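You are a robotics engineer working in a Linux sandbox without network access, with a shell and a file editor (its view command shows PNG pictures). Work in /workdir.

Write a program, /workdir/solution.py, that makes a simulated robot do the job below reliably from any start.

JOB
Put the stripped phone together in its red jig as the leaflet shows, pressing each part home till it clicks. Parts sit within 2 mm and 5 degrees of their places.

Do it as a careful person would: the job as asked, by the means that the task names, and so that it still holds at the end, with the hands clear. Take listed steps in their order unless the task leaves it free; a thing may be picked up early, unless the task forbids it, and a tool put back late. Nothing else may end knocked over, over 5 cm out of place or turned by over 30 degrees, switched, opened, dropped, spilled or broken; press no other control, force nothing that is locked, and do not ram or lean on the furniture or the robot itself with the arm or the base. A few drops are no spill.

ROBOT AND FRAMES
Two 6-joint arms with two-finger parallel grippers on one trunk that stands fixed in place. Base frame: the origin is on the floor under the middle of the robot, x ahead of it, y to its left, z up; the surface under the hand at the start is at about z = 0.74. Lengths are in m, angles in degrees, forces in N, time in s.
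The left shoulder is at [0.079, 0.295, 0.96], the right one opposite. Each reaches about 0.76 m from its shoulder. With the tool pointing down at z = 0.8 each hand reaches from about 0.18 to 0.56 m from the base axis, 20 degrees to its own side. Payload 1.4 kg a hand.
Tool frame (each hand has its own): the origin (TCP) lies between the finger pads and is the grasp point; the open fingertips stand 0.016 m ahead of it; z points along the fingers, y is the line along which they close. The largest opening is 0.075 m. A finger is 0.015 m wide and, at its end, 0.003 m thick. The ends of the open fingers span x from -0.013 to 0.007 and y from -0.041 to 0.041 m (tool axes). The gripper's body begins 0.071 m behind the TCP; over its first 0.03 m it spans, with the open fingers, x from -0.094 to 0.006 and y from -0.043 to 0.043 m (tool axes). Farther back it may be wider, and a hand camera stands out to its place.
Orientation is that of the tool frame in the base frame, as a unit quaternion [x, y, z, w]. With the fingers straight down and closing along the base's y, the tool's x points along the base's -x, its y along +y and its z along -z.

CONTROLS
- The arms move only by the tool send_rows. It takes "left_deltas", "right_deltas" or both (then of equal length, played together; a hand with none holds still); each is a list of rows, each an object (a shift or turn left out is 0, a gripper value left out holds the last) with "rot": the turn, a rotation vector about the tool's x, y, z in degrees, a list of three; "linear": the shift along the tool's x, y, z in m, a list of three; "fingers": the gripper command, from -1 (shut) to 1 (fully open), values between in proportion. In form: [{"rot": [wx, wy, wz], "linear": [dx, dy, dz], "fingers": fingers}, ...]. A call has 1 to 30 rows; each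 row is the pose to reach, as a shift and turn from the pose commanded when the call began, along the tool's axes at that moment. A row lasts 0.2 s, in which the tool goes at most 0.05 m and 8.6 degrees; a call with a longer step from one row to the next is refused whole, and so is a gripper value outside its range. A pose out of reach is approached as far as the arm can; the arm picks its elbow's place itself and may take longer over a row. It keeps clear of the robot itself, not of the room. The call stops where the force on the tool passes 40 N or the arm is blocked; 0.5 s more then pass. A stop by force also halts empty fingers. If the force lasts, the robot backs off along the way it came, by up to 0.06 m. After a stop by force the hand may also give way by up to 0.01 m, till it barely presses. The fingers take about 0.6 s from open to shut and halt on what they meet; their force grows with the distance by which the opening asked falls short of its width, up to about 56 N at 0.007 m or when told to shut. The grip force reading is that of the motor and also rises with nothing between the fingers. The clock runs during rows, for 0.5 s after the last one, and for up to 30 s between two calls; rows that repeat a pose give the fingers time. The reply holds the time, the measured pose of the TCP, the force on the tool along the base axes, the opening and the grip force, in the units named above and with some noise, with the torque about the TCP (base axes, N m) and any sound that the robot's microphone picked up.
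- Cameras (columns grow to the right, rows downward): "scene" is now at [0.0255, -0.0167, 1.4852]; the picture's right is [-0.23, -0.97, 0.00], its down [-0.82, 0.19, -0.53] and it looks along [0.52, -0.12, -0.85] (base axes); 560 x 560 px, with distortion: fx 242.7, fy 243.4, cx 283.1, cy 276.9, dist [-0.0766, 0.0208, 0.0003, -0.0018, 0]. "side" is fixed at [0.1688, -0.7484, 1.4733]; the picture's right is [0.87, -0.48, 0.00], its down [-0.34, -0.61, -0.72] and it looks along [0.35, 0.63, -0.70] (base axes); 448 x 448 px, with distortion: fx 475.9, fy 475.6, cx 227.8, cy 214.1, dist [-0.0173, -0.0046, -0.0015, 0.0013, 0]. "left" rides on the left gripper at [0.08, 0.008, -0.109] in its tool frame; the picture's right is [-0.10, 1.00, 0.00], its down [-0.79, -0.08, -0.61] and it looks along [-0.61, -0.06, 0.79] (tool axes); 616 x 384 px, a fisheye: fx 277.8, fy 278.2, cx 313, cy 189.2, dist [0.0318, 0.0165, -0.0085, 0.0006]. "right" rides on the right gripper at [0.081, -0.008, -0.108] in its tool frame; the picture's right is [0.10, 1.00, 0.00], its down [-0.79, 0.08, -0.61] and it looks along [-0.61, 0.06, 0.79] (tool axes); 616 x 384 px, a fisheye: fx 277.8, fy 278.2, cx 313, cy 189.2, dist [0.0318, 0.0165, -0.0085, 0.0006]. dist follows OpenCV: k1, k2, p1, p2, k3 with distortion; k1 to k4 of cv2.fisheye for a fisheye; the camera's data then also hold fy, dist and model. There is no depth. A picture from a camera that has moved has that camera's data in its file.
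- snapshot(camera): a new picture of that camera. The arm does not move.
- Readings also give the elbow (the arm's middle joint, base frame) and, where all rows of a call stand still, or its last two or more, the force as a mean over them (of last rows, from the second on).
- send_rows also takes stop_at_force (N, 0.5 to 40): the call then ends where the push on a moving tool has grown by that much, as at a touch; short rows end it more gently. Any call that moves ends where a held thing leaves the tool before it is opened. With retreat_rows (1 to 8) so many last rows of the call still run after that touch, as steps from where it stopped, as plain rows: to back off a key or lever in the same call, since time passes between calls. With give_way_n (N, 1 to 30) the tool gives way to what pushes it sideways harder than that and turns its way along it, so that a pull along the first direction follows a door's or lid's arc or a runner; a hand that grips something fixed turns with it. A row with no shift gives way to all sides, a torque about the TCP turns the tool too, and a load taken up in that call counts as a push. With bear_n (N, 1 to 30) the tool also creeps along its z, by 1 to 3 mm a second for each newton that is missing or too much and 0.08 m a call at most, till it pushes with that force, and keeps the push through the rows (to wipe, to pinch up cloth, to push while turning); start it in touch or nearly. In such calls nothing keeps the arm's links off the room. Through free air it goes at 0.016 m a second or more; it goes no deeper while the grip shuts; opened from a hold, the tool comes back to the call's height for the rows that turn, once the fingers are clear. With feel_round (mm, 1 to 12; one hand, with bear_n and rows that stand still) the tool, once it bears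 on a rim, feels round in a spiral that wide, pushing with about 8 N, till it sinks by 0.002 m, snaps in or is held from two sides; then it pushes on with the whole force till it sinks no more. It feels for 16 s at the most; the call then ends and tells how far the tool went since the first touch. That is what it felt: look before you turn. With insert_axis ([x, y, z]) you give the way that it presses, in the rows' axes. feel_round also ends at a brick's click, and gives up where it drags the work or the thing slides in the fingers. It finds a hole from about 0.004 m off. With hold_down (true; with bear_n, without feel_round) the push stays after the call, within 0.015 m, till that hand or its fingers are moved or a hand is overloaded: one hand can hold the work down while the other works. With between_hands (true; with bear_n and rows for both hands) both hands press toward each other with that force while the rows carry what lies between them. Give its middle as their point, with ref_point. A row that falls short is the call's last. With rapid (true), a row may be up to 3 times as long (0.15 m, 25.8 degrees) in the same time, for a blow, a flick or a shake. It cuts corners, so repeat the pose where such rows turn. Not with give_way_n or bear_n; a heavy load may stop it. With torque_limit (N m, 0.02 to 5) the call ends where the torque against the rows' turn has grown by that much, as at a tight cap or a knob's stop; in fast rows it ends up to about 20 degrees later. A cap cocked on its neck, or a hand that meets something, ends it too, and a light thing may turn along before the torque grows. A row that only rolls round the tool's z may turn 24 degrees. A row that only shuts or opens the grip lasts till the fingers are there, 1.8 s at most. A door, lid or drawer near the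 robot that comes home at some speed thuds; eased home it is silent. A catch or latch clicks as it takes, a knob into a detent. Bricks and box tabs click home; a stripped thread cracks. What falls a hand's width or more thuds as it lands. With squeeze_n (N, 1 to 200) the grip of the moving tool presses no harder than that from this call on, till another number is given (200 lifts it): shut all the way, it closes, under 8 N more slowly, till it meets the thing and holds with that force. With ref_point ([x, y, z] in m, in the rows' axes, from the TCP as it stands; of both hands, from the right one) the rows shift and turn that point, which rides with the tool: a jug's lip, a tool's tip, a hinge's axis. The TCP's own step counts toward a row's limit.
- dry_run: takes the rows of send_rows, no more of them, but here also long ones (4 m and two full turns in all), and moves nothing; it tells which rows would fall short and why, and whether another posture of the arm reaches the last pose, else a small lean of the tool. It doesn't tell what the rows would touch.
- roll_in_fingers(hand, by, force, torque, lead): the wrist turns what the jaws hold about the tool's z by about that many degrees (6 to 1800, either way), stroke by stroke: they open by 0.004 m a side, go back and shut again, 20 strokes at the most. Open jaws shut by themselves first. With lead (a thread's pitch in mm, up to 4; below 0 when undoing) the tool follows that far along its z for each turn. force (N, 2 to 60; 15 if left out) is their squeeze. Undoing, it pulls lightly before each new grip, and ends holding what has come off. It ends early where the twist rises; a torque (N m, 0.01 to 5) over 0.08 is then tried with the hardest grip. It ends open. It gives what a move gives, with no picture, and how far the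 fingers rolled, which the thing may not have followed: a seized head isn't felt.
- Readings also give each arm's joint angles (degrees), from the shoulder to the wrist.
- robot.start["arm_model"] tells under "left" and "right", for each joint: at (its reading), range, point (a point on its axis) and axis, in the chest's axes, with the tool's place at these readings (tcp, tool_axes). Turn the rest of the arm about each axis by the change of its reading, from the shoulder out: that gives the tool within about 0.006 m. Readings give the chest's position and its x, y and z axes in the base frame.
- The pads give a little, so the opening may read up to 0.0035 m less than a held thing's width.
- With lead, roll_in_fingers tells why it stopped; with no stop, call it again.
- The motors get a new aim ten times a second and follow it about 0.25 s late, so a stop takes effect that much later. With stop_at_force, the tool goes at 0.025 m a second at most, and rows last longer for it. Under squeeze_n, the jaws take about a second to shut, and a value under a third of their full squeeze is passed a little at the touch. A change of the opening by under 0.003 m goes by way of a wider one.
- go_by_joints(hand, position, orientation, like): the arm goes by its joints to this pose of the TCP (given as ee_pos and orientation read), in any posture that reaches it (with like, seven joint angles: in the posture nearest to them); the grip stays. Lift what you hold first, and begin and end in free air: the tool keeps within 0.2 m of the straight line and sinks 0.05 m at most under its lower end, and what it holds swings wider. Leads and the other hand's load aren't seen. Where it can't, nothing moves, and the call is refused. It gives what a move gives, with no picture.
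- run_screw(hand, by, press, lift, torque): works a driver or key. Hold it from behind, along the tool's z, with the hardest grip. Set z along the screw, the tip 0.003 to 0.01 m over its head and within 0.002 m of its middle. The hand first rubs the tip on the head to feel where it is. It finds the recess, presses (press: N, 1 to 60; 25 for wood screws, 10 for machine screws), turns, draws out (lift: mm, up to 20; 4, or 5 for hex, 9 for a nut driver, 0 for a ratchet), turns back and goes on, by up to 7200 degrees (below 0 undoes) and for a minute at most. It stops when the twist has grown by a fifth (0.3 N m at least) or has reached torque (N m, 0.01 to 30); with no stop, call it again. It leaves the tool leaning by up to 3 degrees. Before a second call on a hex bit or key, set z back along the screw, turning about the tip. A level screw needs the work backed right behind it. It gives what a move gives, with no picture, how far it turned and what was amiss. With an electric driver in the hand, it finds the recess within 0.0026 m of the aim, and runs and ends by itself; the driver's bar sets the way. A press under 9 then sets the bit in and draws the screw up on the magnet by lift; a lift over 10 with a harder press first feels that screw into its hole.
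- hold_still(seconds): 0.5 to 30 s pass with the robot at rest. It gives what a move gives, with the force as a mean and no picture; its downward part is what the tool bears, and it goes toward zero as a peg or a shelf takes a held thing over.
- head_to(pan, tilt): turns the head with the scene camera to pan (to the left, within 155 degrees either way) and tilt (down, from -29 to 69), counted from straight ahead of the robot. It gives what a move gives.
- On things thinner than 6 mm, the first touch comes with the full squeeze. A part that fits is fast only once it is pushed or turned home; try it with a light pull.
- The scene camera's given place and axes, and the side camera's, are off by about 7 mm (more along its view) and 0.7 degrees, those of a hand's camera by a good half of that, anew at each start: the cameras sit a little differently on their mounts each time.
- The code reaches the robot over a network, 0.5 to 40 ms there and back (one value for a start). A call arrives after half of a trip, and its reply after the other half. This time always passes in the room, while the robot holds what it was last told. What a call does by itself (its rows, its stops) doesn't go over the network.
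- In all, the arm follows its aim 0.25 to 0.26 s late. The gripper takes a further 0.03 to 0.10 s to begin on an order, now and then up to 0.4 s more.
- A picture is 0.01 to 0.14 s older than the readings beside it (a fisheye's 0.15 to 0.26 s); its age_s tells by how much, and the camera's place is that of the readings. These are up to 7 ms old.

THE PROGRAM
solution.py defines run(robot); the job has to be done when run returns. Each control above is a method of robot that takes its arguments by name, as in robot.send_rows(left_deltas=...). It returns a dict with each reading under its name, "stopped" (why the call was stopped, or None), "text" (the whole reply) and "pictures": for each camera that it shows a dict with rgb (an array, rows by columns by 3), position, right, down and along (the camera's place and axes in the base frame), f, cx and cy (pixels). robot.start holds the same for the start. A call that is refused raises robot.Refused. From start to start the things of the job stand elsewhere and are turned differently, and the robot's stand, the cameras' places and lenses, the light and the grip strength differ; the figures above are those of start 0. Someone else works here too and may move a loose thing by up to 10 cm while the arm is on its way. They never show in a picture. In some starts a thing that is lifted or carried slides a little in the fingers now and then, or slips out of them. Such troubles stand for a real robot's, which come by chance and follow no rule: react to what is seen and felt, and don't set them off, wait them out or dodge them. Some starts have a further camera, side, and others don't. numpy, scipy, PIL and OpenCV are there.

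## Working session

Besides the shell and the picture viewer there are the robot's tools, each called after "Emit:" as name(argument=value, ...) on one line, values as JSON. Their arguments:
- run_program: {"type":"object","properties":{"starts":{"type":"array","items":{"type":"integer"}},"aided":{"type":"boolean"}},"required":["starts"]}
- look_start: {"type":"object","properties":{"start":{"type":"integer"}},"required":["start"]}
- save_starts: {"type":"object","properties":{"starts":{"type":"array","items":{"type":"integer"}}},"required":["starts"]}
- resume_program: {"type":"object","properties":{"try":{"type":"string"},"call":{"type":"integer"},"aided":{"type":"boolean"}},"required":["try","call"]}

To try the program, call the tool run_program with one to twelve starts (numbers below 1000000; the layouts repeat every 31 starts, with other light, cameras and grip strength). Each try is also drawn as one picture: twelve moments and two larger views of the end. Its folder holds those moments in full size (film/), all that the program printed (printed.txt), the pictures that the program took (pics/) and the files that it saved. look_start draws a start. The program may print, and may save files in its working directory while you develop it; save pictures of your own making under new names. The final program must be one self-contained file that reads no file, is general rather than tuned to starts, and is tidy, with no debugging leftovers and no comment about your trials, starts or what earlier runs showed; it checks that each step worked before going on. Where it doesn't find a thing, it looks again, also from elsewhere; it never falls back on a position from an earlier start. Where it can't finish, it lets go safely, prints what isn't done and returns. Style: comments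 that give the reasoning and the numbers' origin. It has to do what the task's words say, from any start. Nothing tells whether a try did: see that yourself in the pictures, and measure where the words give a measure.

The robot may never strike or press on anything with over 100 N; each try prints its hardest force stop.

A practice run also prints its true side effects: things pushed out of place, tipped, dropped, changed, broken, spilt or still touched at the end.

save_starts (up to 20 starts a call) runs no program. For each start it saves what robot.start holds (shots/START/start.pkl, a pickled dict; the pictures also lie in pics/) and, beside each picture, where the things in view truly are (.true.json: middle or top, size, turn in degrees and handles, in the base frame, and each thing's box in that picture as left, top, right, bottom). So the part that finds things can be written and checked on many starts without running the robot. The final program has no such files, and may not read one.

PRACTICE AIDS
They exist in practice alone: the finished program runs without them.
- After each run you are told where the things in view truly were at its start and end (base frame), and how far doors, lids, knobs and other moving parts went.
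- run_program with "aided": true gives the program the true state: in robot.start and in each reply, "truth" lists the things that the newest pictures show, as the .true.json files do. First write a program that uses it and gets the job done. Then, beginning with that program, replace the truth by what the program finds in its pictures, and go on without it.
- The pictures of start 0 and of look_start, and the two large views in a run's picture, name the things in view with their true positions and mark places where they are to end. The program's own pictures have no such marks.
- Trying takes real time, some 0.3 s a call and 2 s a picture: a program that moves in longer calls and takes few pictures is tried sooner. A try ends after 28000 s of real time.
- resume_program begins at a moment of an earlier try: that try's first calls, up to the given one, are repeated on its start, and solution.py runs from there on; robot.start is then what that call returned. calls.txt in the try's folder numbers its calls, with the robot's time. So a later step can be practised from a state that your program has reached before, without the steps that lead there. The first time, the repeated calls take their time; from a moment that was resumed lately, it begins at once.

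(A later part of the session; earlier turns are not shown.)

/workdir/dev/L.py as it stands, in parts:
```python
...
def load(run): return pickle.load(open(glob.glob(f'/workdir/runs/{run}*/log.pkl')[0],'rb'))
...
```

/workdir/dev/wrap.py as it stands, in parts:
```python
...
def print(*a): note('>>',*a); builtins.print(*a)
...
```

```bash
cd /workdir; cat src/d_things.py src/e_plate.py src/f_arm.py
```

```text
# ---------------------------------------------------------------- the things

class Piece:
    """A rounded block of a thing, from height low to high; a mere marking if these are equal."""

    def __init__(self, paint, size, low, high, at=(0, 0), r=0.0):
        self.paint, self.size, self.low, self.high = paint, size, low, high
        self.outline = outline(*size, r, *at)


def disc(paint, across, low, high, at=(0, 0)):
    return Piece(paint, (across, across), low, high, at, across / 2)


class Thing:
    """Pieces from the bottom up, round an origin under the middle of the first."""

    def __init__(self, name, pieces, symmetry=360):
        self.name, self.pieces, self.symmetry = name, pieces, symmetry
        self.size, self.top = np.array(pieces[0].size, float), pieces[0].high
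        self.height = max(piece.high for piece in pieces)
        self.radius = norm(pieces[0].outline, axis=1).max()
        self.faces, self.paints = [], []
        for piece in pieces:
            if piece.low < piece.high:
                self.faces.append(at_height(piece.outline, piece.low, piece.high))
                self.paints.append(None)
            self.faces.append(at_height(piece.outline, piece.high))
            self.paints.append(piece.paint)


class Part(Thing):
    def __init__(self, name, slot, seat, across, pieces, symmetry=360, tips=-2.2, proud=2.0, push=(0, 0)):
        super().__init__(name, pieces, symmetry)
        self.slot, self.seat, self.across = flat(*slot, POSTS), flat(*seat), across
        self.tips, self.proud, self.push = tips, proud, flat(*push, 0)


class Plate(Thing):
    def __init__(self, name, pieces, foot, tint, edge, fall, lighter):
        super().__init__(name, pieces)
        self.foot, self.fall, self.lighter = foot, fall, lighter
        self.tint, self.edge = np.array(tint, float), np.array(edge, float)


POSTS, CHASSIS = 13.0, 12.0
SILVER, BLACK, DARK = (122, 121, 123), (32, 31, 32), (46, 45, 46)
MACRO = Part("macro camera", (62, -62), (-39.5, -17.7, 10), "xy", [
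    Piece((115, 90, 38), (8.6, 8.6), 0, 2.8), disc((20, 20, 22), 6.2, 2.8, 3.7),
    disc((24, 34, 75), 3.0, 3.7, 3.7)], 90)
CAMERA = Part("main camera", (0, -62), (-55.2, -17.8, 10), "y", [
    Piece(SILVER, (11.5, 11.5), 0, 3.4), disc((40, 40, 42), 9.4, 3.4, 4.6), disc((26, 40, 85), 3.8, 4.6, 4.6)], 90)
BOARD = Part("main board", (-62, -8), (-44.2, 7.9, 10), "x", [
    Piece((48, 80, 54), (35.8, 33.8), 0, 1.6), Piece((42, 42, 40), (18.6, 20.7), 2.4, 2.4, (-5.7, 3.8)),
    Piece(SILVER, (8.5, 11.6), 2.3, 2.3, (11.5, 9)), Piece(DARK, (4, 9.2), 2.3, 2.3, (14.4, -11.1))])
SHIELD = Part("copper shield", (62, 56), (-49.9, 11.7, 11.8), "xy", [
    Piece((118, 75, 45), (18, 20), 0, 2.2)], 180)
SPEAKER = Part("loudspeaker", (-62, 56), (53.3, 16.6, 10), "x", [
    Piece(DARK, (17.6, 16.8), 0, 4), Piece(SILVER, (13, 10), 4, 4), Piece(DARK, (9.6, 6.6), 4, 4)], 180)
CHARGER = Part("charging board", (62, -8), (53.2, -3.5, 10), "x", [
    Piece((42, 68, 112), (18, 18.8), 0, 1.6), Piece(DARK, (3.8, 8.9), 2.5, 2.5, (-5.3, 0.4)),
    Piece(SILVER, (6, 7.8), 1.6, 2.9, (5.6, 0))])
MOTOR = Part("vibration motor", (-62, -62), (53.3, -20.3, 10), "x", [
    disc((128, 120, 122), 9.9, 0, 2.7), disc((130, 45, 40), 7.3, 2.7, 2.7)], 0)
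BATTERY = Part("battery", (-52, -92), (8.9, 0, 10), "y", [
    Piece((136, 130, 128), (65.4, 47.2), 0, 4.3, r=1.4), Piece((132, 99, 43), (5.1, 46), 4.3, 4.3, (-29.6, 0))],
    tips=1.0)
FLEX = Part("flex strip", (54, -92), (9, -3.2, 12.6), "y", [
    Piece((120, 68, 33), (82.8, 8.1), 1.7, 1.7), Piece((120, 95, 80), (4, 9), 1.7, 1.7, (-39.2, 0)),
    Piece((120, 95, 80), (4, 9), 1.7, 1.7, (39.2, 0))], 180, tips=-0.7, proud=0.5)
COVER = Part("board cover", (0, 54), (-44.2, 0, 10), "y", [
    Piece(BLACK, (37, 54.8), 0, 6, r=2.6), Piece(SILVER, (4.6, 4.6), 6, 6, (-10.9, 20.9)),
    Piece((40, 39, 40), (16.1, 12), 6, 6, (3.1, 7.9)), disc(None, 9.3, 6, 6, (-11.1, -17.9)),
    disc(None, 7, 6, 6, (4.8, -17.7))], tips=2.5)
FRAME = Part("inner frame", (0, -4), (0, 0, 10), "y", [
    Piece((107, 109, 113), (135.8, 61.9), 0, 6, r=7.4), Piece(None, (109.4, 57.2), 6, 6, (-10.9, 0), 4),
    Piece((135, 133, 130), (4.7, 4.7), 6, 6, (54.9, -20))], tips=2.5, push=(53, 0))
PANEL = Part("back panel", (0, 92), (0, 0, 16.5), "y", [
    Piece((83, 81, 84), (136, 62), 0, 1.0, r=7.4), disc(None, 8.7, 1, 1, (-56.1, -17.8)),
    disc(None, 6.7, 1, 1, (-40.2, -17.9))], tips=-2.5)
BEZEL = Part("lens bezel", (0, -8), (-48.2, -17.8, 17.5), "xy", [
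    Piece((122, 124, 128), (30, 14.9), 0, 1.2, r=6.1), disc((17, 17, 21), 7.5, 1.5, 1.5, (-8, 0)),
    disc((17, 17, 21), 7.5, 1.5, 1.5, (8, 0))], 180)
ORDER = [MACRO, CAMERA, BOARD, SHIELD, SPEAKER, CHARGER, MOTOR, BATTERY, FLEX, COVER, FRAME, PANEL, BEZEL]
LARGE_PARTS = [BATTERY, FLEX, FRAME, PANEL]
HANDLE = Part("battery post", (-52, -92), (0, 0, 0), "xy", [Piece(None, (50, 32), -8.7, 0)], tips=-5.0)


def rest(name, size, parts):
    pieces = [Piece((114, 126, 133), size, 0, 4.3)]
    pieces += [Piece(p.pieces[0].paint, p.size, 4.3, 4.3, p.slot[:2, 3]) for p in parts
               if p.radius > 10 and p is not FRAME]
    return Plate(name, pieces, 4.3, (-1, 0, 1), (-0.5, 0, 1), 0.147, 1.4)


SMALL = rest("small rest", (183.3, 189.3), [p for p in ORDER if p not in LARGE_PARTS])
LARGE = rest("large rest", (203.4, 261.3), LARGE_PARTS)
JIG = Plate("jig", [Piece((110, 48, 37), (180, 105.4), 0, 8), Piece((100, 101, 103), (136, 62), 8, 8, r=7.4),
                    Piece((42, 42, 44), (65.2, 47.4), 8, 8, (8.9, 0))], 0, (1, -1, 0), (1, -1, 0), 0.8, 0.66)


# ---------------------------------------------------------------- plates as landmarks

def find_edges(view, plate, T, reach):
    """Where the plate's rim crosses short lines across it: model points, pixels, their normals."""
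    eye = inv(T)[:3, 3]
    points, outward = [], []
    for axis in (0, 1):
        for side in (-1, 1):
            run = np.arange(5, plate.size[1 - axis] - 4, 3.0) - plate.size[1 - axis] / 2
            P = np.zeros((len(run), 3))
            P[:, axis], P[:, 1 - axis] = side * plate.size[axis] / 2, run
            # On the sides that face the camera the colour ends at the plate's foot.
            P[:, 2] = plate.foot if side * eye[axis] > plate.size[axis] / 2 else plate.top
            points.append(P)
            outward.append(np.tile(side * np.eye(3)[axis], (len(run), 1)))
    P, out = np.vstack(points), np.vstack(outward)
    uv = view.project(carry(T, P))
    along = view.project(carry(T, P + np.cross(out, (0, 0, 0.1)))) - uv
    along /= norm(along, axis=1, keepdims=True) + 1e-9
    n = along[:, ::-1] * (1, -1)
    n *= np.sign(np.sum(n * (view.project(carry(T, P + 0.1 * out)) - uv), 1))[:, None]
    s = np.arange(-reach - 3, reach + 7.1, 0.5)
    line = uv[:, None] + s[:, None] * n[:, None]
    taken = [view.sample(line + k * along[:, None]) for k in (-1, 0, 1)]
    colour, free = np.mean([t[0] for t in taken], 0), np.all([t[1] for t in taken], 0)
    # From 3 pixels inside to 7 outside, past the plate's side, the tint must fall to plain grey.
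    light = colour.mean(-1) + 10
    tint = colour @ plate.tint / light
    inner, here, outer = np.s_[:, :-20], np.s_[:, 6:-14], np.s_[:, 20:]
    likely = (free[inner] & free[here] & free[outer]
              & (abs((tint[inner] - tint[outer]) / plate.fall - 1) < 0.55)
              & (abs(np.log(light[inner] / light[outer] / plate.lighter)) < 0.7))
    if likely.any():
        # From the bench to the cream leaflet it falls as much, but doesn't begin as high.
        likely &= abs(tint[inner] - np.median(tint[inner][likely])) < 0.5 * plate.fall
    steep = -gaussian_filter1d(colour @ plate.edge, 1.8, axis=1, order=1)[here]
    peak = np.pad((steep[:, 1:-1] >= steep[:, :-2]) & (steep[:, 1:-1] >= steep[:, 2:]), ((0, 0), (1, 1)))
    worth = steep * peak * likely / (plate.fall * light[inner])
    k, i = np.clip(worth.argmax(1), 1, steep.shape[1] - 2), np.arange(len(P))
    a, b, c = steep[i, k - 1], steep[i, k], steep[i, k + 1]
    place = s[k + 6] + 0.25 * (a - c) / np.minimum(a - 2 * b + c, -1e-9)
    good = worth[i, k] > 0.04
    return P[good], (uv + place[:, None] * n)[good], n[good], np.sum(free[:, 2 * reach] & free[:, 2 * reach + 20])


def fit_plate(view, plate, T0, prior, start=None):
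    """Refines the plate's pose T0 in the camera's frame; prior is the covariance of a step from it.

    Gives the pose and its covariance, or None if the rim isn't where it should be.
    """
    weight = np.linalg.inv(prior)
    x = np.zeros(6) if start is None else unstep(inv(T0) @ start)
    for reach in (16, 10, 6, 3, 2):
        P, uv, n, in_sight = find_edges(view, plate, T0 @ step(x), reach)
        if len(P) < 20:
            return None

        def miss(x):
            return np.sum((view.project(carry(T0 @ step(x), P)) - uv) * n, 1)
        J = slopes(miss, x)
        for scale in (0.5, 0.3, 0.2, 0.15, 0.15):
            r = miss(x)
            # Neighbouring points share their errors, so each counts as uncertain by 0.6 pixels.
            w = 1 / (1 + (r / (scale * reach)) ** 2) / max(0.6, 0.3 * reach) ** 2
            H = J.T @ (w[:, None] * J) + weight
            x = x - np.linalg.solve(H, J.T @ (w * r) + weight @ x)
    close = np.sum(abs(miss(x)) < 0.8)
    if close < max(20, 0.5 * in_sight):
        return None
    return T0 @ step(x), np.linalg.inv(H), close


def bench_grey(view, plate, T):
    """The colour of the bench round a plate, or None if too little of it shows."""
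    ring = np.vstack([along_edges(at_height(outline(*(plate.size + gap)), 0), 40) for gap in (30, 60)])
    colour, free = view.sample(view.project(carry(T, ring))[None])
    return np.median(colour[free], 0) if free.sum() > 40 else None


# ---------------------------------------------------------------- the arm's build

# From robot.start["arm_model"]. Joints: swing, shoulder, elbow, wrist pitch, wrist side, roll.
FOOT = {"left": np.array([60.0, 300.0, 960.0]), "right": np.array([60.0, -300.0, 960.0])}
SHOULDER_OUT, UPPER, FORE, WRIST, ELBOW_BEND = 20.0, 264.0, 252.24, 74.0, 13.76
WRIST_TO_TCP = np.array([44.0, 0.0, 166.3])
# With less bend than this in the elbow, small errors of the pose become large ones of the joints.
STRAIGHT = ELBOW_BEND + 15


class Setback(Exception):
    """A step didn't work; it may be tried again."""


class Lost(Setback):
    """A part isn't where it was thought to be."""


def forward(hand, q):
    swing = turn(2, q[0])
    slants = np.array([q[1], q[1] + q[2] - ELBOW_BEND, q[1] + q[2] + q[3]]) * DEG
    links = np.array([UPPER, FORE, WRIST])
    wrist = FOOT[hand] + swing @ (SHOULDER_OUT + links @ np.sin(slants), 0, links @ np.cos(slants))
    R = swing @ turn(1, q[1] + q[2] + q[3]) @ turn(0, q[4]) @ turn(2, q[5])
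    return pose(R, wrist + R @ WRIST_TO_TCP)


def inverse(hand, T):
    """Joint angles for a pose of the tool; where it is too far, the elbow comes out under 13.76."""
    wrist = T[:3, 3] - T[:3, :3] @ WRIST_TO_TCP - FOOT[hand]
    swing = np.arctan2(wrist[1], wrist[0]) / DEG
    R = turn(2, -swing) @ T[:3, :3]
    side = np.arcsin(-R[1, 2]) / DEG
    pitch = np.arctan2(R[0, 2], R[2, 2]) / DEG % 360
    roll = yaw_of((turn(1, pitch) @ turn(0, side)).T @ R)
    out = np.hypot(*wrist[:2]) - SHOULDER_OUT - WRIST * np.sin(pitch * DEG)
    up = wrist[2] - WRIST * np.cos(pitch * DEG)
    c = (out ** 2 + up ** 2 - UPPER ** 2 - FORE ** 2) / (2 * UPPER * FORE)
    bend = np.arccos(np.clip(c, -1, 1))
    shoulder = (np.arctan2(out, up) - np.arctan2(FORE * np.sin(bend), UPPER + FORE * np.cos(bend))) / DEG
    elbow = bend / DEG + ELBOW_BEND - 100 * max(c - 1, 0)
    return np.array([swing, shoulder, elbow, pitch - shoulder - elbow, side, roll])


def steerable(hand, T, pivot):
    """Joint angles for T; where the arm would be too straight, the tool leans out about the pivot."""
    out = pivot - FOOT[hand]
    axis = np.array([0, 0, 0, out[1], -out[0], 0]) / norm(out[:2])
    for lean in np.arange(0, 40, 0.2):
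        q = inverse(hand, pose(p=pivot) @ step(lean * axis) @ pose(p=-pivot) @ T)
        if q[2] >= STRAIGHT:
            return q
    raise Setback(f"the {hand} arm doesn't reach so far")


def leeway(q):
    """Degrees left before a joint's stop, or before the arm is too straight.

    Only the latter may be overstepped, as a slight lean makes up for it: 5 degrees for 25.
    """
    stops = min(140 - q[2], 84 - abs(q[3]), 84 - abs(q[4]), 114 - abs(q[5]))
    return min(q[2] - STRAIGHT, stops) if stops > -4 else -np.inf


def lever_arms(hand, q):
    """How far the hand lies out from the shoulder, elbow and wrist, each as a share of its most."""
    fore = FORE * np.sin((q[1] + q[2] - ELBOW_BEND) * DEG)
    hand_out = 130 * np.sin((q[1] + q[2] + q[3]) * DEG)
    return np.array([(UPPER * np.sin(q[1] * DEG) + fore + hand_out) / 500,
                     (fore + hand_out) / 300, hand_out / 130])


class Reckoning:
    """Kalman filter for where the hands truly are, given their readings, and where the plates lie.

    For each arm it holds the zero errors of the joints, their sag under the hand's weight, an
    error of the tool's frame, and a part that is forgotten as the arm moves on (play in the gears
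    and all that isn't modelled).
    """
    PLAY = np.array([0.15, 0.12, 0.12, 0.2, 0.25, 0.3])

    def __init__(self):
        self.forget()

    def forget(self):
        arm = np.r_[[2.0] * 6, [1.0] * 3, [1.0] * 3, [0.5] * 3, self.PLAY]
        self.x = np.zeros(2 * len(arm))
        self.P = np.diag(np.tile(arm, 2) ** 2)
        self.slot = {"left": np.arange(len(arm)), "right": len(arm) + np.arange(len(arm))}
        self.last = {}

    def put(self, name, T, spread):
        """Starts a plate anew at pose T, uncertain by so many mm and degrees."""
        if name not in self.slot:
            self.slot[name] = len(self.x) + np.arange(3)
            self.x, self.P = np.pad(self.x, (0, 3)), np.pad(self.P, (0, 3))
        i = self.slot[name]
        self.x[i] = T[0, 3], T[1, 3], yaw_of(T)
        self.P[i, :] = self.P[:, i] = 0
        self.P[i, i] = np.square([spread[0], spread[0], spread[1]])

    def loosen(self, name):
        """Allows for a loose plate having been nudged since it was last seen."""
        self.P[self.slot[name], self.slot[name]] += np.square([8.0, 8.0, 2.0])

    def place(self, name, x=None):
        px, py, yaw = (self.x if x is None else x)[self.slot[name]]
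        return flat(px, py, TABLE, yaw)

    def kept(self, hand, q):
        return np.exp(-norm(q - self.last.get(hand, q)) / 40)

    def tool(self, hand, q, x=None):
        e = (self.x if x is None else x)[self.slot[hand]]
        sag = np.r_[0, e[6:9] * lever_arms(hand, q), 0, 0]
        return forward(hand, q + e[:6] + sag + self.kept(hand, q) * e[15:]) @ step(e[9:15])

    def joints(self, hand, T):
        """The readings with which the tool truly is at T."""
        tip = carry(T, TIP_END)
        q = steerable(hand, T, tip)
        for _ in range(5):
            q = steerable(hand, T @ inv(self.tool(hand, q)) @ forward(hand, q), tip)
        return q

    def move_on(self, hand, q):
        i, kept = self.slot[hand][15:], self.kept(hand, q)
        self.x[i] *= kept
        self.P[i, :] *= kept
        self.P[:, i] *= kept
        self.P[i, i] += (1.1 - kept ** 2) * self.PLAY ** 2
        self.last[hand] = q

    def expect(self, hand, name):
        """The plate's pose in the tool's frame, and the slopes of a step from it."""
        def seen(x):
            return inv(self.tool(hand, self.last[hand], x)) @ self.place(name, x)
        T = seen(self.x)
        return T, slopes(lambda x: unstep(inv(T) @ seen(x)), self.x)

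    def learn(self, hand, name, seen, covariance):
        """Takes in a fit that had this filter's expectation as its prior."""
        _, H = self.expect(hand, name)
        prior = H @ self.P @ H.T
        gain = self.P @ H.T @ np.linalg.inv(prior)
        for _ in range(4):
            now = inv(self.tool(hand, self.last[hand])) @ self.place(name)
            self.x = self.x + gain @ unstep(inv(now) @ seen)
        self.P = self.P - gain @ (prior - covariance) @ gain.T
        self.P = (self.P + self.P.T) / 2
```

```bash
cd /workdir; cat src/g_hand.py dev/wrap.py dev/e7.py dev/mk.sh dev/sec.sh dev/ed.py dev/crop.py dev/rp.py
```

```text
# ---------------------------------------------------------------- moving a hand

def upright(heading, lean=0.0):
    """Tool axes: fingers down, camera behind the heading, tips leaning forward."""
    return turn(2, heading) @ turn(1, -lean) @ DOWN


def tip_at(R, point):
    """The tool's pose with these axes and the end of its fingers at the point."""
    return pose(R, point - R @ TIP_END)


class Hand:
    # Friction holds each joint until its aim is this far off (degrees, measured by slow steps).
    STICK = np.array([0.3, 1.3, 1.2, 0.9, 0.7, 0.7])
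    # Every arrival ends with the joints turning slowly this way, as they do when the hand sinks.
    # Friction and play are then the same each time, and the joints trail their aims by about LAG.
    WAY = np.array([1.0, 1.0, 1.0, -1.0, 1.0, 1.0])
    RUN_UP = np.array([0.5, 0.2, 0.9, 1.0, 1.1, 1.0])
    # N m for each degree between aim and reading, measured by pressing on the jig.
    STIFFNESS = np.array([80, 80, 80, 10, 10, 10]) * DEG
    LAG = np.array([0.28, 0.77, 0.2, -0.15, 0.46, 0.38])

    def __init__(self, robot, name, reckoning, sounds):
        self.robot, self.name, self.reckoning, self.sounds = robot, name, reckoning, sounds
        self.held, self.stopped, self.grey = None, False, np.full(3, 140.0)
        self.take(robot.start)
        self.aim, self.lag, self.arrivals = self.read, self.LAG, 0
        view = View(robot.start["pictures"][name])
        self.in_camera, self.calibrated = inv(view.told) @ self.read, False
        self.calibrate(view)

    def calibrate(self, view):
        found = find_fingertips(view, self.in_camera, self.opening)
        if found is not None:
            self.in_camera, self.calibrated = found, True

    def listen(self, reply):
        """A part that goes home snaps; one that comes out again pops."""
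        self.sounds += re.findall("snap|pop", reply.get("heard") or "")

    def take(self, reply):
        self.listen(reply)
        self.reply = reply
        self.read = pose(Rotation.from_quat(reply[self.name + "_orientation"]).as_matrix(),
                         1000 * np.array(reply[self.name + "_ee_pos"]))
        self.q = inverse(self.name, self.read)
        self.opening = 1000 * reply[self.name + "_grip_width"]
        self.force = np.array(reply[self.name + "_force"])

    def tip(self):
        return carry(self.tool(), TIP_END)

    def tool(self):
        return self.reckoning.tool(self.name, self.q)

    def camera(self):
        return self.tool() @ inv(self.in_camera)

    def joints(self, T):
        return self.reckoning.joints(self.name, T)

    def reset(self, T):
        """Goes to a pose by the joints, after which the commanded pose is known exactly."""
        self.take(self.robot.go_by_joints(
            hand=self.name, position=list(T[:3, 3] / 1000),
            orientation=list(Rotation.from_matrix(T[:3, :3]).as_quat())))
        self.aim, self.stopped = T, bool(self.reply["stopped"])
        if self.stopped:
            self.aim = self.read
            raise Setback(f"the {self.name} arm stopped on its way")

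    def start_afresh(self):
        """Rises clear of the work from wherever a stop has left the hand."""
        self.send(self.rise(max(TABLE + 55 - self.tip()[2], 10)))
        self.reset(self.aim)

    def send(self, path, opening=None, **how):
        """Plays one row for each set of joint angles."""
        aims = [self.aim]
        for q in path:
            start, x = aims[-1], unstep(inv(aims[-1]) @ forward(self.name, q))
            n = int(max(norm(x[:3]) / 48, norm(x[3:]) / 8.3)) + 1
            aims += [start @ step(x * (k + 1) / n) for k in range(n)]
        for first in range(1, len(aims), 30):
            rows = []
            for aim in aims[first:first + 30]:
                x = unstep(inv(self.aim) @ aim)
                rows.append({"linear": list(x[:3] / 1000), "rot": list(x[3:])})
                if opening is not None:
                    rows[-1]["fingers"] = float(np.clip(opening / 37.5 - 1, -1, 1))
            self.take(self.robot.send_rows(**{self.name + "_deltas": rows}, **how))
            self.aim = aim
            if self.reply["stopped"] or "out of reach" in self.reply["text"]:
                self.aim, self.stopped = self.read, True
                raise Setback(f"the {self.name} arm stopped: {self.reply['stopped'] or 'out of reach'}")

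    def aimed(self):
        return inverse(self.name, self.aim)

    def relax(self):
        """Aims the joints where they are."""
        self.send([self.q] * 2)

    def grip(self, opening, rows=2, press=0.0, **how):
        """Moves the fingers. Their jolt frees the joints, so these must first be aimed where they are."""
        if not press:
            self.relax()
        aim = self.q + self.lag + self.load((0, 0, -press)) if press else self.aimed()
        self.send([aim] * rows, opening, **how)

    def rise(self, by, rows=3):
        """Rows that lift the hand straight up from where it is."""
        up = self.joints(shifted(self.tool(), z=by))
        up += 0.5 * self.STICK * np.clip(up - self.q, -1, 1)
        return list(np.linspace(self.aimed(), up, max(rows, int(by / 25) + 1) + 1)[1:])

    def swing(self, start, end):
        """Rows from one set of joint angles to another, eased, and never below the lower end."""
        def tip(q):
            return carry(self.reckoning.tool(self.name, q), TIP_END)
        twist = norm(unstep(inv(forward(self.name, start)) @ forward(self.name, end))[3:])
        far = max(norm(tip(end) - tip(start)) / 25, norm(end - start) / 5, twist / 4.8)
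        n = int(np.ceil(max(far, 1.3 * np.sqrt(far))))
        path = []
        for t in 0.5 - 0.5 * np.cos(np.arange(1, n + 1) * np.pi / n):
            q = start + t * (end - start)
            for _ in range(2):
                low = tip(start)[2] + t * (tip(end)[2] - tip(start)[2]) - tip(q)[2]
                q[1] += low / (tip(q + np.eye(6)[1])[2] - tip(q)[2])
            path.append(q)
        return path

    def arrive(self, T, over=0.0, press=0.0, opening=None):
        """Comes down on the true pose T, always in the same way.

        On the way there the tips keep so high over the bench; at the end they press so hard.
        """
        def lacking(T):
            return TABLE + over - carry(T, TIP_END)[2]
        q = self.joints(T)
        high = self.joints(shifted(T, z=6)) + self.lag - self.WAY * self.RUN_UP
        back = high - 2 * self.WAY * self.STICK
        path = self.rise(lacking(self.tool())) if lacking(self.tool()) > 5 else [self.aimed()]
        if lacking(T) > 25:
            path += self.swing(path[-1], self.joints(shifted(T, z=lacking(T))))
        path = path + self.swing(path[-1], back) if over or abs(back - path[-1]).max() > 6 else [back]
        path += [back] + list(np.linspace(high - 0.6 * self.WAY * self.STICK, q + self.lag, 6))
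        # Trailing takes the aim up to 20 mm under the bench; more would be a blow.
        if min(carry(self.reckoning.tool(self.name, row), TIP_END)[2] for row in path) < TABLE - 25:
            raise Setback(f"the {self.name} hand's way leads into the bench")
        if press:
            path += [q + self.lag + self.load((0, 0, -k * press), q) for k in (0.3, 0.65, 1)]
        self.send(path + path[-1:], opening)
        if not press and not self.touches():
            self.arrivals += 1
            self.lag = self.lag + np.clip(q - self.q, -1, 1) / min(self.arrivals + 1, 6)

    def touches(self):
        """After an arrival in free air, friction shows as an upward force of less than 2 N."""
        return self.force[2] > 2.3

    def load(self, force, q=None):
        """How far the joints' aims must lead for the tips to push with this force, and only so."""
        J = slopes(lambda q: carry(forward(self.name, q), TIP_END), self.q if q is None else q)
        return J.T @ np.array(force, float) / (1000 * DEG * self.STIFFNESS)

    def look(self):
        """A picture without the gripper in it."""
        reply = self.robot.snapshot(camera=self.name)
        self.listen(reply)
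        self.picture = reply["pictures"][self.name]
        view = View(self.picture)
        view.grey = self.grey
        if not self.calibrated and self.opening > 60:
            self.calibrate(view)
        hide_gripper(view, self.in_camera, self.opening)
        self.reckoning.move_on(self.name, self.q)
        return view

    def sight(self, view, plate, start=None):
        """Fits a plate in the picture and learns from it; says whether that worked."""
        T, H = self.reckoning.expect(self.name, plate.name)
        T, prior = self.in_camera @ T, H @ self.reckoning.P @ H.T
        fit = fit_plate(view, plate, T, prior, start)
        if fit is None:
            tries = [fit_plate(view, plate, T, prior, T @ flat(x, y, 0))
                     for x in (-16, 0, 16) for y in (-16, 0, 16) if x or y]
            fit = max(filter(None, tries), key=lambda f: f[2], default=None)
        if fit is not None:
            self.reckoning.learn(self.name, plate.name, inv(self.in_camera) @ fit[0], fit[1])
            grey = bench_grey(view, plate, fit[0])
            view.grey = self.grey = self.grey if grey is None else grey
        return fit is not None


# ---------------------------------------------------------------- grips

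class Grip:
    """A way to hold a level part: heading in its frame, lean, and a shift along the heading."""

    def __init__(self, part, heading, lean, along=0.0):
        self.part, self.heading, self.lean, self.along = part, heading, lean, along
        self.width = part.size[1 if heading % 180 == 0 else 0]
        R = upright(0, lean)
        # Leaning, the tips touch a thin part only near their lower corner.
        middle = R @ (TIP_END + (np.clip(lean / 4, -4, 4), 0, 0))
        lowest = min((R @ (x, 0, TIP_END[2]))[2] for x in TIP[0][1:3])
        self.tool = flat(0, 0, 0, heading) @ pose(R, (along - middle[0], 0, -lowest))

    def at(self, T, height=0.0):
        """The tool's pose with the tips' lowest corner so high over the underside of the part at T."""
        return shifted(T @ self.tool, z=height)

    def __repr__(self):
        return f"Grip({self.heading}, {self.lean}, {self.along})"


def grips(part, across):
    """All grips that close across the given axes of a part."""
    for heading in [h for axis in across for h in {"y": (0, 180), "x": (90, -90)}[axis]]:
        spare = part.size[0 if heading % 180 == 0 else 1] / 2 - 12
        for along in [a for a in (0, -10, 10, -20, 20, -30, 30) if a == 0 or abs(a) <= spare]:
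            for lean in range(-24, 37, 4):
                yield Grip(part, heading, lean, along)
import pickle, time, builtins
NOTES=open('notes.txt','w')
def note(*a): builtins.print('  ',*a,file=NOTES,flush=True)
def print(*a): note('>>',*a); builtins.print(*a)
LOG=[]
class Proxy:
    def __init__(s,r):
        s._r=r; s.start=r.start; s.Refused=r.Refused; s.tag='start'; s.last=r.start; s.truth={}; s.n=0; s.t0=time.time(); s.real={}
        LOG.append(('start',dict(r.start),None)); s._truth(r.start)
    def _truth(s,r):
        for t in r.get('truth') or []: s.truth[t['name']]=t
    def __getattr__(s,name):
        f=getattr(s._r,name)
        def g(**kw):
            t=time.time(); r=f(**kw); s.n+=1; s._truth(r)
            a=s.real.setdefault(name,[0,0.]); a[0]+=1; a[1]+=time.time()-t
            ex=[l for l in r['text'].split('\n') if not l.startswith(('left_','right_','chest','head','clock','left joints allow','right joints allow'))]
            if name!='snapshot':
                s.last=r
                if ex: note('[%d %s]'%(s.n,name),ex)
            LOG.append((s.tag,{**s.last,**r},(name,kw)))
            return r
        return g
final_run=run
def run(robot):
    p=Proxy(robot); np.set_printoptions(precision=2,suppress=True,linewidth=200)
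    try: main(p)
    finally:
        note('real time',round(time.time()-p.t0),{k:(v[0],round(v[1])) for k,v in p.real.items()},'clock',p.last['clock'])
        pickle.dump(LOG,open('log.pkl','wb'))
def true_pose(robot,name,z=None):
    t=robot.truth[name]; return flat(t['centre'][0]*1e3,t['centre'][1]*1e3,t['foot_top_z'][0]*1e3 if z is None else z,t['yaw'])
NAMES={MACRO:'macro camera',CAMERA:'main camera',BOARD:'green main board',SHIELD:'copper shield',SPEAKER:'black loudspeaker',CHARGER:'blue charging board',MOTOR:'vibration motor',BATTERY:'white phone battery',FLEX:'orange flex strip',COVER:'black board cover',FRAME:'silver inner frame',PANEL:'grey back panel',BEZEL:'twin lens bezel'}
def tr(robot,part,job):
    t=robot.truth.get(NAMES[part]); c=robot.truth.get('bare chassis')
    if not t: return ''
    P=true_pose(robot,NAMES[part]); z=np.array(t['foot_top_z'])*1e3-740
    if c and norm((P-true_pose(robot,'bare chassis'))[:2,3])<100:
        return 'TRUTH %s tilt %s z %s'%(offset(P,true_pose(robot,'bare chassis',740)@part.seat),t['tilt'],z)
    return 'TRUTH abs %s yaw %s tilt %s z %s'%(P[:2,3],t['yaw'],t['tilt'],z)
def main(robot): final_run(robot)
cd /workdir; cat src/*.py dev/wrap.py dev/$1.py > solution.py; python3 -c "compile(open('solution.py').read(),'s','exec')"
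# sec.sh run part [from] [to]
awk -v p="$2" '/=====/{on=index($0,p)} on' runs/$1/notes.txt | grep -v "held search" | sed -e 's/  */ /g' -e 's/\([0-9]\.[0-9][0-9]\)[0-9]*/\1/g' -e 's/the commanded pose.*//' | sed -n "${3:-1},${4:-50}p" | cut -c1-150
class F:
    def __init__(s,name): s.f='/workdir/src/'+name; s.s=open(s.f).read()
    def sub(s,a,b):
        assert s.s.count(a)==1,(s.s.count(a),a); s.s=s.s.replace(a,b); s.save()
    def between(s,a,b,new):
        assert s.s.count(a)==1,(s.s.count(a),a); i=s.s.index(a); j=s.s.index(b,i) if b else len(s.s); s.s=s.s[:i]+new+s.s[j:]; s.save()
    def save(s): open(s.f,'w').write(s.s)
exec(open('/workdir/dev/L.py').read())
# crop.py cols box run:i,i,i run:i,i
import os
cols=int(sys.argv[1]); x0,y0,x1,y1=eval(sys.argv[2]); ims=[]
for a in sys.argv[3:]:
    run,ii=a.split(':'); L=load(run)
    for i in map(int,ii.split(',')):
        (h,p),=L[i][1]['pictures'].items(); sc=max(1,int(1500/cols/(x1-x0)))
        im=cv2.resize((255*(p['rgb'][y0:y1,x0:x1]/255.)**.8).astype(np.uint8),None,fx=sc,fy=sc,interpolation=cv2.INTER_CUBIC)
        cv2.putText(im,'%s %d %s'%(run[-3:],i,h[0]),(5,18),0,.6,(255,255,0),2); ims.append(im)
if os.path.exists('/tmp/a.png'): os.remove('/tmp/a.png')
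sheet(ims,cols)
# replay a run's own solution.py against its log; hooks get (index, hand, view)
import glob,pickle,sys,io,contextlib
import numpy as np
class Done(Exception): pass
class Replay:
    class Refused(Exception): pass
    def __init__(s,L,stop=10**9): s.L=L; s.i=0; s.start=L[0][1]; s.stop=stop
    def __getattr__(s,name):
        def g(**kw):
            s.i+=1
            if s.i>=min(len(s.L),s.stop): raise Done()
            t,r,c=s.L[s.i]
            assert c[0]==name,(s.i,c[0],name)
            return r
        return g
def replay(run,stop=10**9,hook=None,quiet=True,src=None):
    d=glob.glob(f'/workdir/runs/{run}*')[0]
    L=pickle.load(open(d+'/log.pkl','rb'))
    G={}; exec((src or open(d+'/solution.py').read()).replace("open('notes.txt','w')","open('/tmp/notes.txt','w')"),G)
    R=Replay(L,stop); P=G['Proxy'](R)
    if hook: hook(G,R)
    try:
        with contextlib.redirect_stdout(io.StringIO() if quiet else sys.stdout): G['main'](P)
    except Done: pass
    return G
```

View /workdir/start0/pics/000_scene.png

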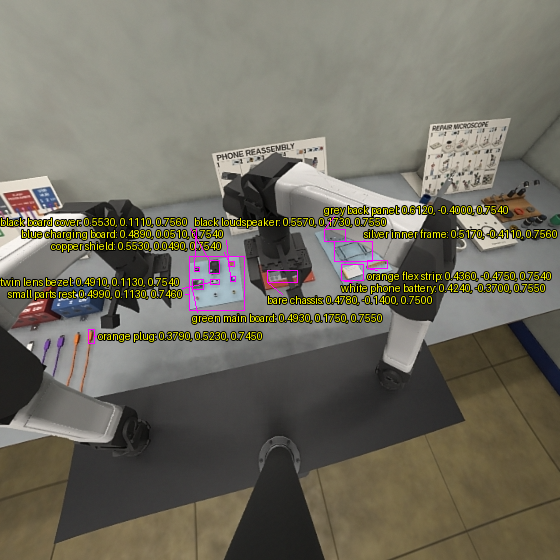

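```bash
cd /workdir; ls runs/022_start14 runs/022_start14/film; sh dev/sec.sh 022_start14 shield 1 70
```

```text
runs/022_start14:
calls.txt
film
film.png
log.pkl
notes.txt
pics
printed.txt
solution.py

runs/022_start14/film:
00_0s.png
01_56s.png
02_85s.png
03_121s.png
04_156s.png
05_209s.png
06_283s.png
07_355s.png
08_444s.png
09_553s.png
10_683s.png
11_830s.png
 ===== ['copper shield'] 107 299.7 3
 stage copper shield [587.24 10.29 753. ] -76.01 Grip(90, 36, 0)
 relay left Grip(90, 36, 0)
 look 112 left ['small rest', 'jig'] innov [-1.38 -2.77 -1.1 ]
 locate copper shield 0.81 [-0. -2.5 -0. ]
 fit [-0.01 -1.9 0.22] 13.0 TRUTH abs [576. 25.] yaw -75.0 tilt 0 z [13. 15.]
 pick miss [-0.82 -0.46 -1.18 0.22 -0.17 0.02] [-1.7 -0.2 1.6]
 pick miss [ 1.02 1.78 0.87 -0.24 0.13 0.18] [ 0.2 -0.2 1.2]
 pick miss [ 3.92 1.99 3.02 -0.12 0.36 0.28] [ 1.5 -1. 0.3]
 pick miss [ 5.39 1.44 1.85 -0.63 0.41 0.54] [-2.2 -0.7 1.9]
 pick miss [ 2.77 2.41 1.92 -0.28 0.46 0.21] [-1.5 0.8 0.1]
 pick miss [ 0.44 -0.43 -0.75 -0.14 -0.08 0.01] [-3.1 2.7 0.9]
 closed 16.7 20.2 [-2.35 -4.4 -2.49 0.52 -0.61 -0.37]
 spot [370. -50.] -90.0 77.66 Grip(90, 28, 0)
 stage copper shield [372.14 -53.07 740. ] -90.19 Grip(90, 28, 0)
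 look 126 right [] innov [0. 0. 0.]
 locate copper shield 0.63 [ 0. 15. -5.62]
 fit [ 0.05 16.56 -2.78] 0.0 TRUTH abs [369. -41.] yaw -88.0 tilt 23 z [0. 9.]
 stage copper shield [388.7 -53.18 740. ] -92.97 Grip(90, 28, 0)
 look 128 right [] innov [0. 0. 0.]
 locate copper shield 0.67 [ 0.5 -2. -5.62]
 fit [ 0.34 -3.61 -4.42] 0.0 TRUTH abs [369. -41.] yaw -88.0 tilt 23 z [0. 9.]
 pick miss [-4.26 1.36 -3.04 -0.18 -0.41 0.12] [-0.3 -0.9 8.4]
 pick miss [-3.91 1.84 -3.35 -0.02 -0.43 -0.16] [-0.2 0.1 6.5]
 pick miss [-3.83 1.72 -3.38 -0.1 -0.42 -0.02] [-0.4 -0.9 7.1]
 pick miss [-4.15 1.45 -3.09 -0.23 -0.41 -0.1 ] [-1.1 -0.4 7.8]
 pick miss [-3.77 1.51 -3.42 -0.1 -0.42 -0.02] [-0.9 -0.1 7.4]
 pick miss [-3.24 1.76 -3.56 -0.34 -0.29 -0.08] [-1.6 -0.5 9.5]
 pick miss [-4.53 1.39 -2.92 -0.08 -0.53 0.1 ] [-1.6 -1.8 7.7]
 pick miss [-3.38 1.88 -3.63 -0.13 -0.42 -0.13] [-1. -0.7 7.6]
 pick miss [-3.42 1.49 -3.6 0.12 -0.33 -0.08] [-0.8 -1.5 6.8]
 pick miss [-3.73 1.83 -3.21 -0.1 -0.42 -0.02] [-0.1 -1.1 7.9]
 closed 10.6 1.1 [-4.87 3.34 -3.13 -0.27 -0.87 0.4 ]
 >> Setback: the fingers missed the copper shield.
 stage copper shield [385.08 -53.32 740. ] -97.40 Grip(90, 28, 0)
 look 143 right [] innov [0. 0. 0.]
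 locate copper shield 0.63 [ 0. 2.5 -5.62]
 fit [-0.19 -0.24 -0.14] 0.0 TRUTH abs [370. -41.] yaw -94.0 tilt 23 z [0. 9.]
 pick miss [-2.99 1.83 -3.91 -0.29 -0.19 -0.23] [-1.4 -1.6 7.6]
 pick miss [-4.59 1.39 -2.99 -0.03 -0.43 -0.06] [-1.8 -2.4 7.6]
 pick miss [-3.7 2.01 -3.57 -0.17 -0.42 -0.14] [-0.4 -1.7 7.7]
 pick miss [-3.57 1.88 -3.72 -0.27 -0.19 -0.12] [-1.2 -1. 7.2]
 pick miss [-4.04 2.55 -3.48 -0.16 -0.31 -0.14] [-0.7 0.1 8.3]
 pick miss [-3.88 0.91 -3.25 -0.14 -0.42 -0.03] [-0.5 -0.5 8.2]
 pick miss [-4.31 1.47 -2.9 -0.14 -0.42 -0.03] [-0.8 -1.6 8.4]
 pick miss [-4.45 1.48 -2.95 -0.14 -0.42 -0.03] [-0.6 0.3 6.7]
 pick miss [-4.36 1.47 -2.99 -0.14 -0.42 -0.03] [-1.3 0.2 6.8]
 pick miss [-4.07 0.52 -3.27 0.02 -0.43 0.16] [-1.6 -0.7 6. ]
 closed 10.5 0.1 [-5.25 2.35 -2.93 -0.37 -0.86 0.64]
 >> Setback: the fingers missed the copper shield.
 stage copper shield [384.86 -53.11 740. ] -97.53 Grip(90, 28, 0)
 look 158 right [] innov [0. 0. 0.]
 locate copper shield 0.64 [ 0.5 2.5 -5.62]
 fit [ 0.29 0.37 -1.72] 0.0 TRUTH abs [370. -41.] yaw -95.0 tilt 22 z [0. 9.]
 pick miss [-3.52 1.69 -3.58 -0.03 -0.4 -0.02] [-0.3 -1.2 7.8]
 pick miss [-3.56 1.6 -3.44 -0.05 -0.37 -0.14] [-1.4 -0.8 9.1]
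 pick miss [-3.95 0.93 -3.35 -0.05 -0.37 -0.14] [-2.1 -2.2 6.7]
 pick miss [-4.32 2. -3.29 0.03 -0.52 -0.27] [-2.3 -1.5 9. ]
 pick miss [-4.21 1.46 -3.32 -0.21 -0.37 0.15] [-1.2 -0.5 6.3]
 pick miss [-4.37 1.19 -3.14 -0.03 -0.5 -0.02] [-1.2 -0.7 7.5]
 pick miss [-3.47 1.27 -3.6 -0.16 -0.36 -0.11] [-1. -0.2 8.5]
 pick miss [-4.34 1.79 -3.27 -0.06 -0.5 -0.13] [-1. -1.7 9.2]
 pick miss [-3.45 1.17 -3.35 -0.31 -0.24 -0.31] [-1.1 -1.6 7.8]
 pick miss [-4.41 1.1 -2.78 -0.16 -0.49 -0.1 ] [-1.4 -1.8 8.7]
 closed 10.5 0.4 [-5.91 3.29 -2.83 -0.58 -0.91 0.26]
 >> Setback: the fingers missed the copper shield.
 stage copper shield [385.18 -53.44 740. ] -99.25 Grip(90, 28, 0)
 look 173 right [] innov [0. 0. 0.]
 locate copper shield 0.65 [-0.5 3.5 -5.62]
 fit [-0.32 2.65 -7.4 ] 0.0 TRUTH abs [371. -41.] yaw -96.0 tilt 20 z [0. 9.]
```

```bash
cd /workdir; cat dev/L.py | head -40; cat > /tmp/q.py <<'E'
exec(open('/workdir/dev/L.py').read())
L=load('022_start14')
for i in range(107,130):
    t,r,c=L[i]
    tr={x['name']:x for x in r.get('truth') or []}
    s=tr.get('small parts rest'); sh=tr.get('copper shield')
    print(i,c[0],[k[:5] for k in c[1] if 'deltas' in k],len(c[1].get('left_deltas',c[1].get('right_deltas',[]))),r['clock'],np.round(np.array(r['left_ee_pos'])*1e3,1),r['left_force'],r['left_grip_width'],r.get('heard'),r.get('stopped'), s and (s['centre'],s['yaw'],s['tilt']), sh and (sh['centre'],sh['tilt']))
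E
python3 /tmp/q.py; cat runs/022_start14/printed.txt | tail -5
```

```text
import glob,pickle,sys,time
from PIL import Image
exec(''.join(open(f).read() for f in sorted(glob.glob('/workdir/src/*.py'))))
np.set_printoptions(precision=2,suppress=True,linewidth=200)
def pics(L,h=None,tag=None):
    out=[]
    for i,(t,r,*c) in enumerate(L):
        if 'taken' in r and (tag is None or t==tag):
            for k,p in r['pictures'].items():
                if h in (None,k): out.append((i,k,p,r))
    return out
def load(run): return pickle.load(open(glob.glob(f'/workdir/runs/{run}*/log.pkl')[0],'rb'))
def draw(view,faces,T,box,sc=4,gamma=0.7,im=None,col=(0,255,0)):
    x0,y0,x1,y1=box
    if im is None:
        im=(255*(view.rgb[y0:y1,x0:x1].clip(0,255)/255.)**gamma).astype(np.uint8)
        im=cv2.resize(im,None,fx=sc,fy=sc,interpolation=cv2.INTER_CUBIC)
    for f in faces:
        uv=(view.project(along_edges(silhouette(carry(T,f)),8))-(x0,y0)+.5)*sc-.5
        cv2.polylines(im,[np.round(uv*16).astype(np.int32)],True,col,1,cv2.LINE_AA,4)
    return im
def sheet(ims,cols,out='/tmp/a.png'):
    h=max(i.shape[0] for i in ims);w=max(i.shape[1] for i in ims)
    W=np.zeros((h*((len(ims)+cols-1)//cols),w*cols,3),np.uint8)
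    for k,i in enumerate(ims): W[k//cols*h:k//cols*h+i.shape[0],k%cols*w:k%cols*w+i.shape[1]]=i
    Image.fromarray(W).save(out)

def reading(r,h): return pose(Rotation.from_quat(r[h+'_orientation']).as_matrix(),1e3*np.array(r[h+'_ee_pos']))
def aims(L,h):
    """per log entry: list of commanded joint rows of that call (or None if unknown)"""
    A=None; out=[]
    for t,r,c in L:
        rows=[]
        if c and c[0]=='go_by_joints' and c[1]['hand']==h: A=pose(Rotation.from_quat(c[1]['orientation']).as_matrix(),1e3*np.array(c[1]['position'])); rows=[A]
        elif c and c[0]=='send_rows' and h+'_deltas' in c[1] and A is not None:
            rows=[A@step(np.r_[1e3*np.array(x['linear']),x['rot']]) for x in c[1][h+'_deltas']]; A=rows[-1]
            if 'bear_n' in c[1] or r['stopped']: A=None
        out.append((None if A is None else inverse(h,A),[inverse(h,a) for a in rows]))
    return out
def jac(h,q):
107 send_rows ['right'] 3 299.7 [313.2 336.4 837.7] [0.8, 0.0, -0.9] 0.0473 None None ([0.505, 0.07, 0.746], -75.0, 0) ([0.576, 0.025, 0.754], 0)
108 send_rows ['right'] 30 306.5 [313.1 336.4 837.8] [1.2, 0.5, -0.4] 0.0473 None None None ([0.576, 0.025, 0.754], 0)
109 send_rows ['right'] 1 307.2 [313.1 336.5 837.8] [1.0, 0.2, -0.1] 0.0473 None None None ([0.576, 0.025, 0.754], 0)
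110 send_rows ['left_'] 30 314.3 [577.5  32.1 788.2] [-1.0, 0.4, 0.2] 0.0346 None None ([0.505, 0.07, 0.746], -75.0, 0) ([0.576, 0.025, 0.754], 0)
111 send_rows ['left_'] 3 315.4 [576.3  34.5 780.3] [0.3, 0.0, 0.7] 0.0346 None None ([0.505, 0.07, 0.746], -75.0, 0) ([0.576, 0.025, 0.754], 0)
112 snapshot [] 0 315.4 [576.3  34.5 780.3] [0.3, 0.0, 0.7] 0.0346 None None ([0.505, 0.07, 0.746], -75.0, 0) ([0.576, 0.025, 0.754], 0)
113 send_rows ['left_'] 12 319.1 [580.1  30.6 761. ] [-1.7, -0.2, 1.6] 0.0346 None None ([0.505, 0.07, 0.746], -75.0, 0) ([0.576, 0.025, 0.754], 0)
114 send_rows ['left_'] 10 321.6 [579.1  32.7 758.4] [0.2, -0.2, 1.2] 0.0346 None None ([0.505, 0.07, 0.746], -75.0, 0) ([0.576, 0.025, 0.754], 0)
115 send_rows ['left_'] 10 324.2 [578.   32.6 755. ] [1.5, -1.0, 0.3] 0.0346 None None ([0.505, 0.07, 0.746], -75.0, 0) ([0.576, 0.025, 0.754], 0)
116 send_rows ['left_'] 10 326.8 [576.3  31.7 755.2] [-2.2, -0.7, 1.9] 0.0343 None None ([0.505, 0.07, 0.746], -75.0, 0) ([0.576, 0.025, 0.754], 0)
117 send_rows ['left_'] 10 329.3 [578.1  33.1 756.6] [-1.5, 0.8, 0.1] 0.0343 None None ([0.505, 0.07, 0.746], -75.0, 0) ([0.576, 0.025, 0.754], 0)
118 send_rows ['left_'] 10 331.9 [579.3  30.5 760. ] [-3.1, 2.7, 0.9] 0.0343 None None ([0.505, 0.07, 0.746], -75.0, 0) ([0.576, 0.025, 0.754], 0)
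119 send_rows ['left_'] 2 332.9 [580.6  28.2 761.8] [3.8, -1.9, -0.7] 0.0343 None None ([0.505, 0.07, 0.746], -75.0, 0) ([0.576, 0.025, 0.754], 0)
120 send_rows ['left_'] 7 335.7 [581.7  27.  762.8] [1.0, -0.1, 0.1] 0.0167 None None ([0.505, 0.071, 0.746], -74.0, 0) ([0.578, 0.026, 0.754], 0)
121 send_rows ['left_'] 30 342.7 [369.2 -27.6 754.9] [-0.7, 0.5, 6.3] 0.0167 None None ([0.353, 0.055, 0.746], -93.0, 0) ([0.368, -0.041, 0.746], 1)
122 send_rows ['left_'] 3 343.8 [369.2 -27.6 754.8] [-2.8, 1.7, 5.8] 0.0167 None None ([0.353, 0.055, 0.746], -93.0, 0) ([0.369, -0.041, 0.746], 1)
123 send_rows ['left_'] 2 344.8 [370.2 -29.  755.3] [-2.1, 2.2, 1.8] 0.0322 None None ([0.353, 0.055, 0.746], -93.0, 0) ([0.369, -0.041, 0.745], 23)
124 send_rows ['left_'] 22 349.9 [310.3 335.5 837.1] [1.9, 0.0, -0.5] 0.0322 None None ([0.353, 0.055, 0.746], -93.0, 0) ([0.369, -0.041, 0.745], 23)
125 send_rows ['right'] 24 355.5 [310.  335.6 837. ] [1.3, 0.2, -0.7] 0.0322 None None ([0.353, 0.055, 0.746], -93.0, 0) ([0.369, -0.041, 0.745], 23)
126 snapshot [] 0 355.5 [310.  335.6 837. ] [1.3, 0.2, -0.7] 0.0322 None None ([0.353, 0.055, 0.746], -93.0, 0) ([0.369, -0.041, 0.745], 23)
127 send_rows ['right'] 13 359.3 [309.9 335.6 837.1] [1.6, 0.3, -0.6] 0.0322 None None ([0.353, 0.055, 0.746], -93.0, 0) ([0.369, -0.041, 0.745], 23)
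128 snapshot [] 0 359.3 [309.9 335.6 837.1] [1.6, 0.3, -0.6] 0.0322 None None ([0.353, 0.055, 0.746], -93.0, 0) ([0.369, -0.041, 0.745], 23)
129 send_rows ['right'] 12 363.1 [309.7 335.8 837.2] [1.0, -0.4, 0.7] 0.0322 None None ([0.353, 0.055, 0.746], -93.0, 0) ([0.369, -0.041, 0.745], 23)
Setback: the fingers missed the copper shield.
Setback: the fingers missed the copper shield.
Setback: the fingers missed the copper shield.
Setback: the fingers missed the copper shield.
Not fitted: copper shield, loudspeaker, charging board, vibration motor, battery, flex strip, board cover, inner frame, back panel, lens bezel
```

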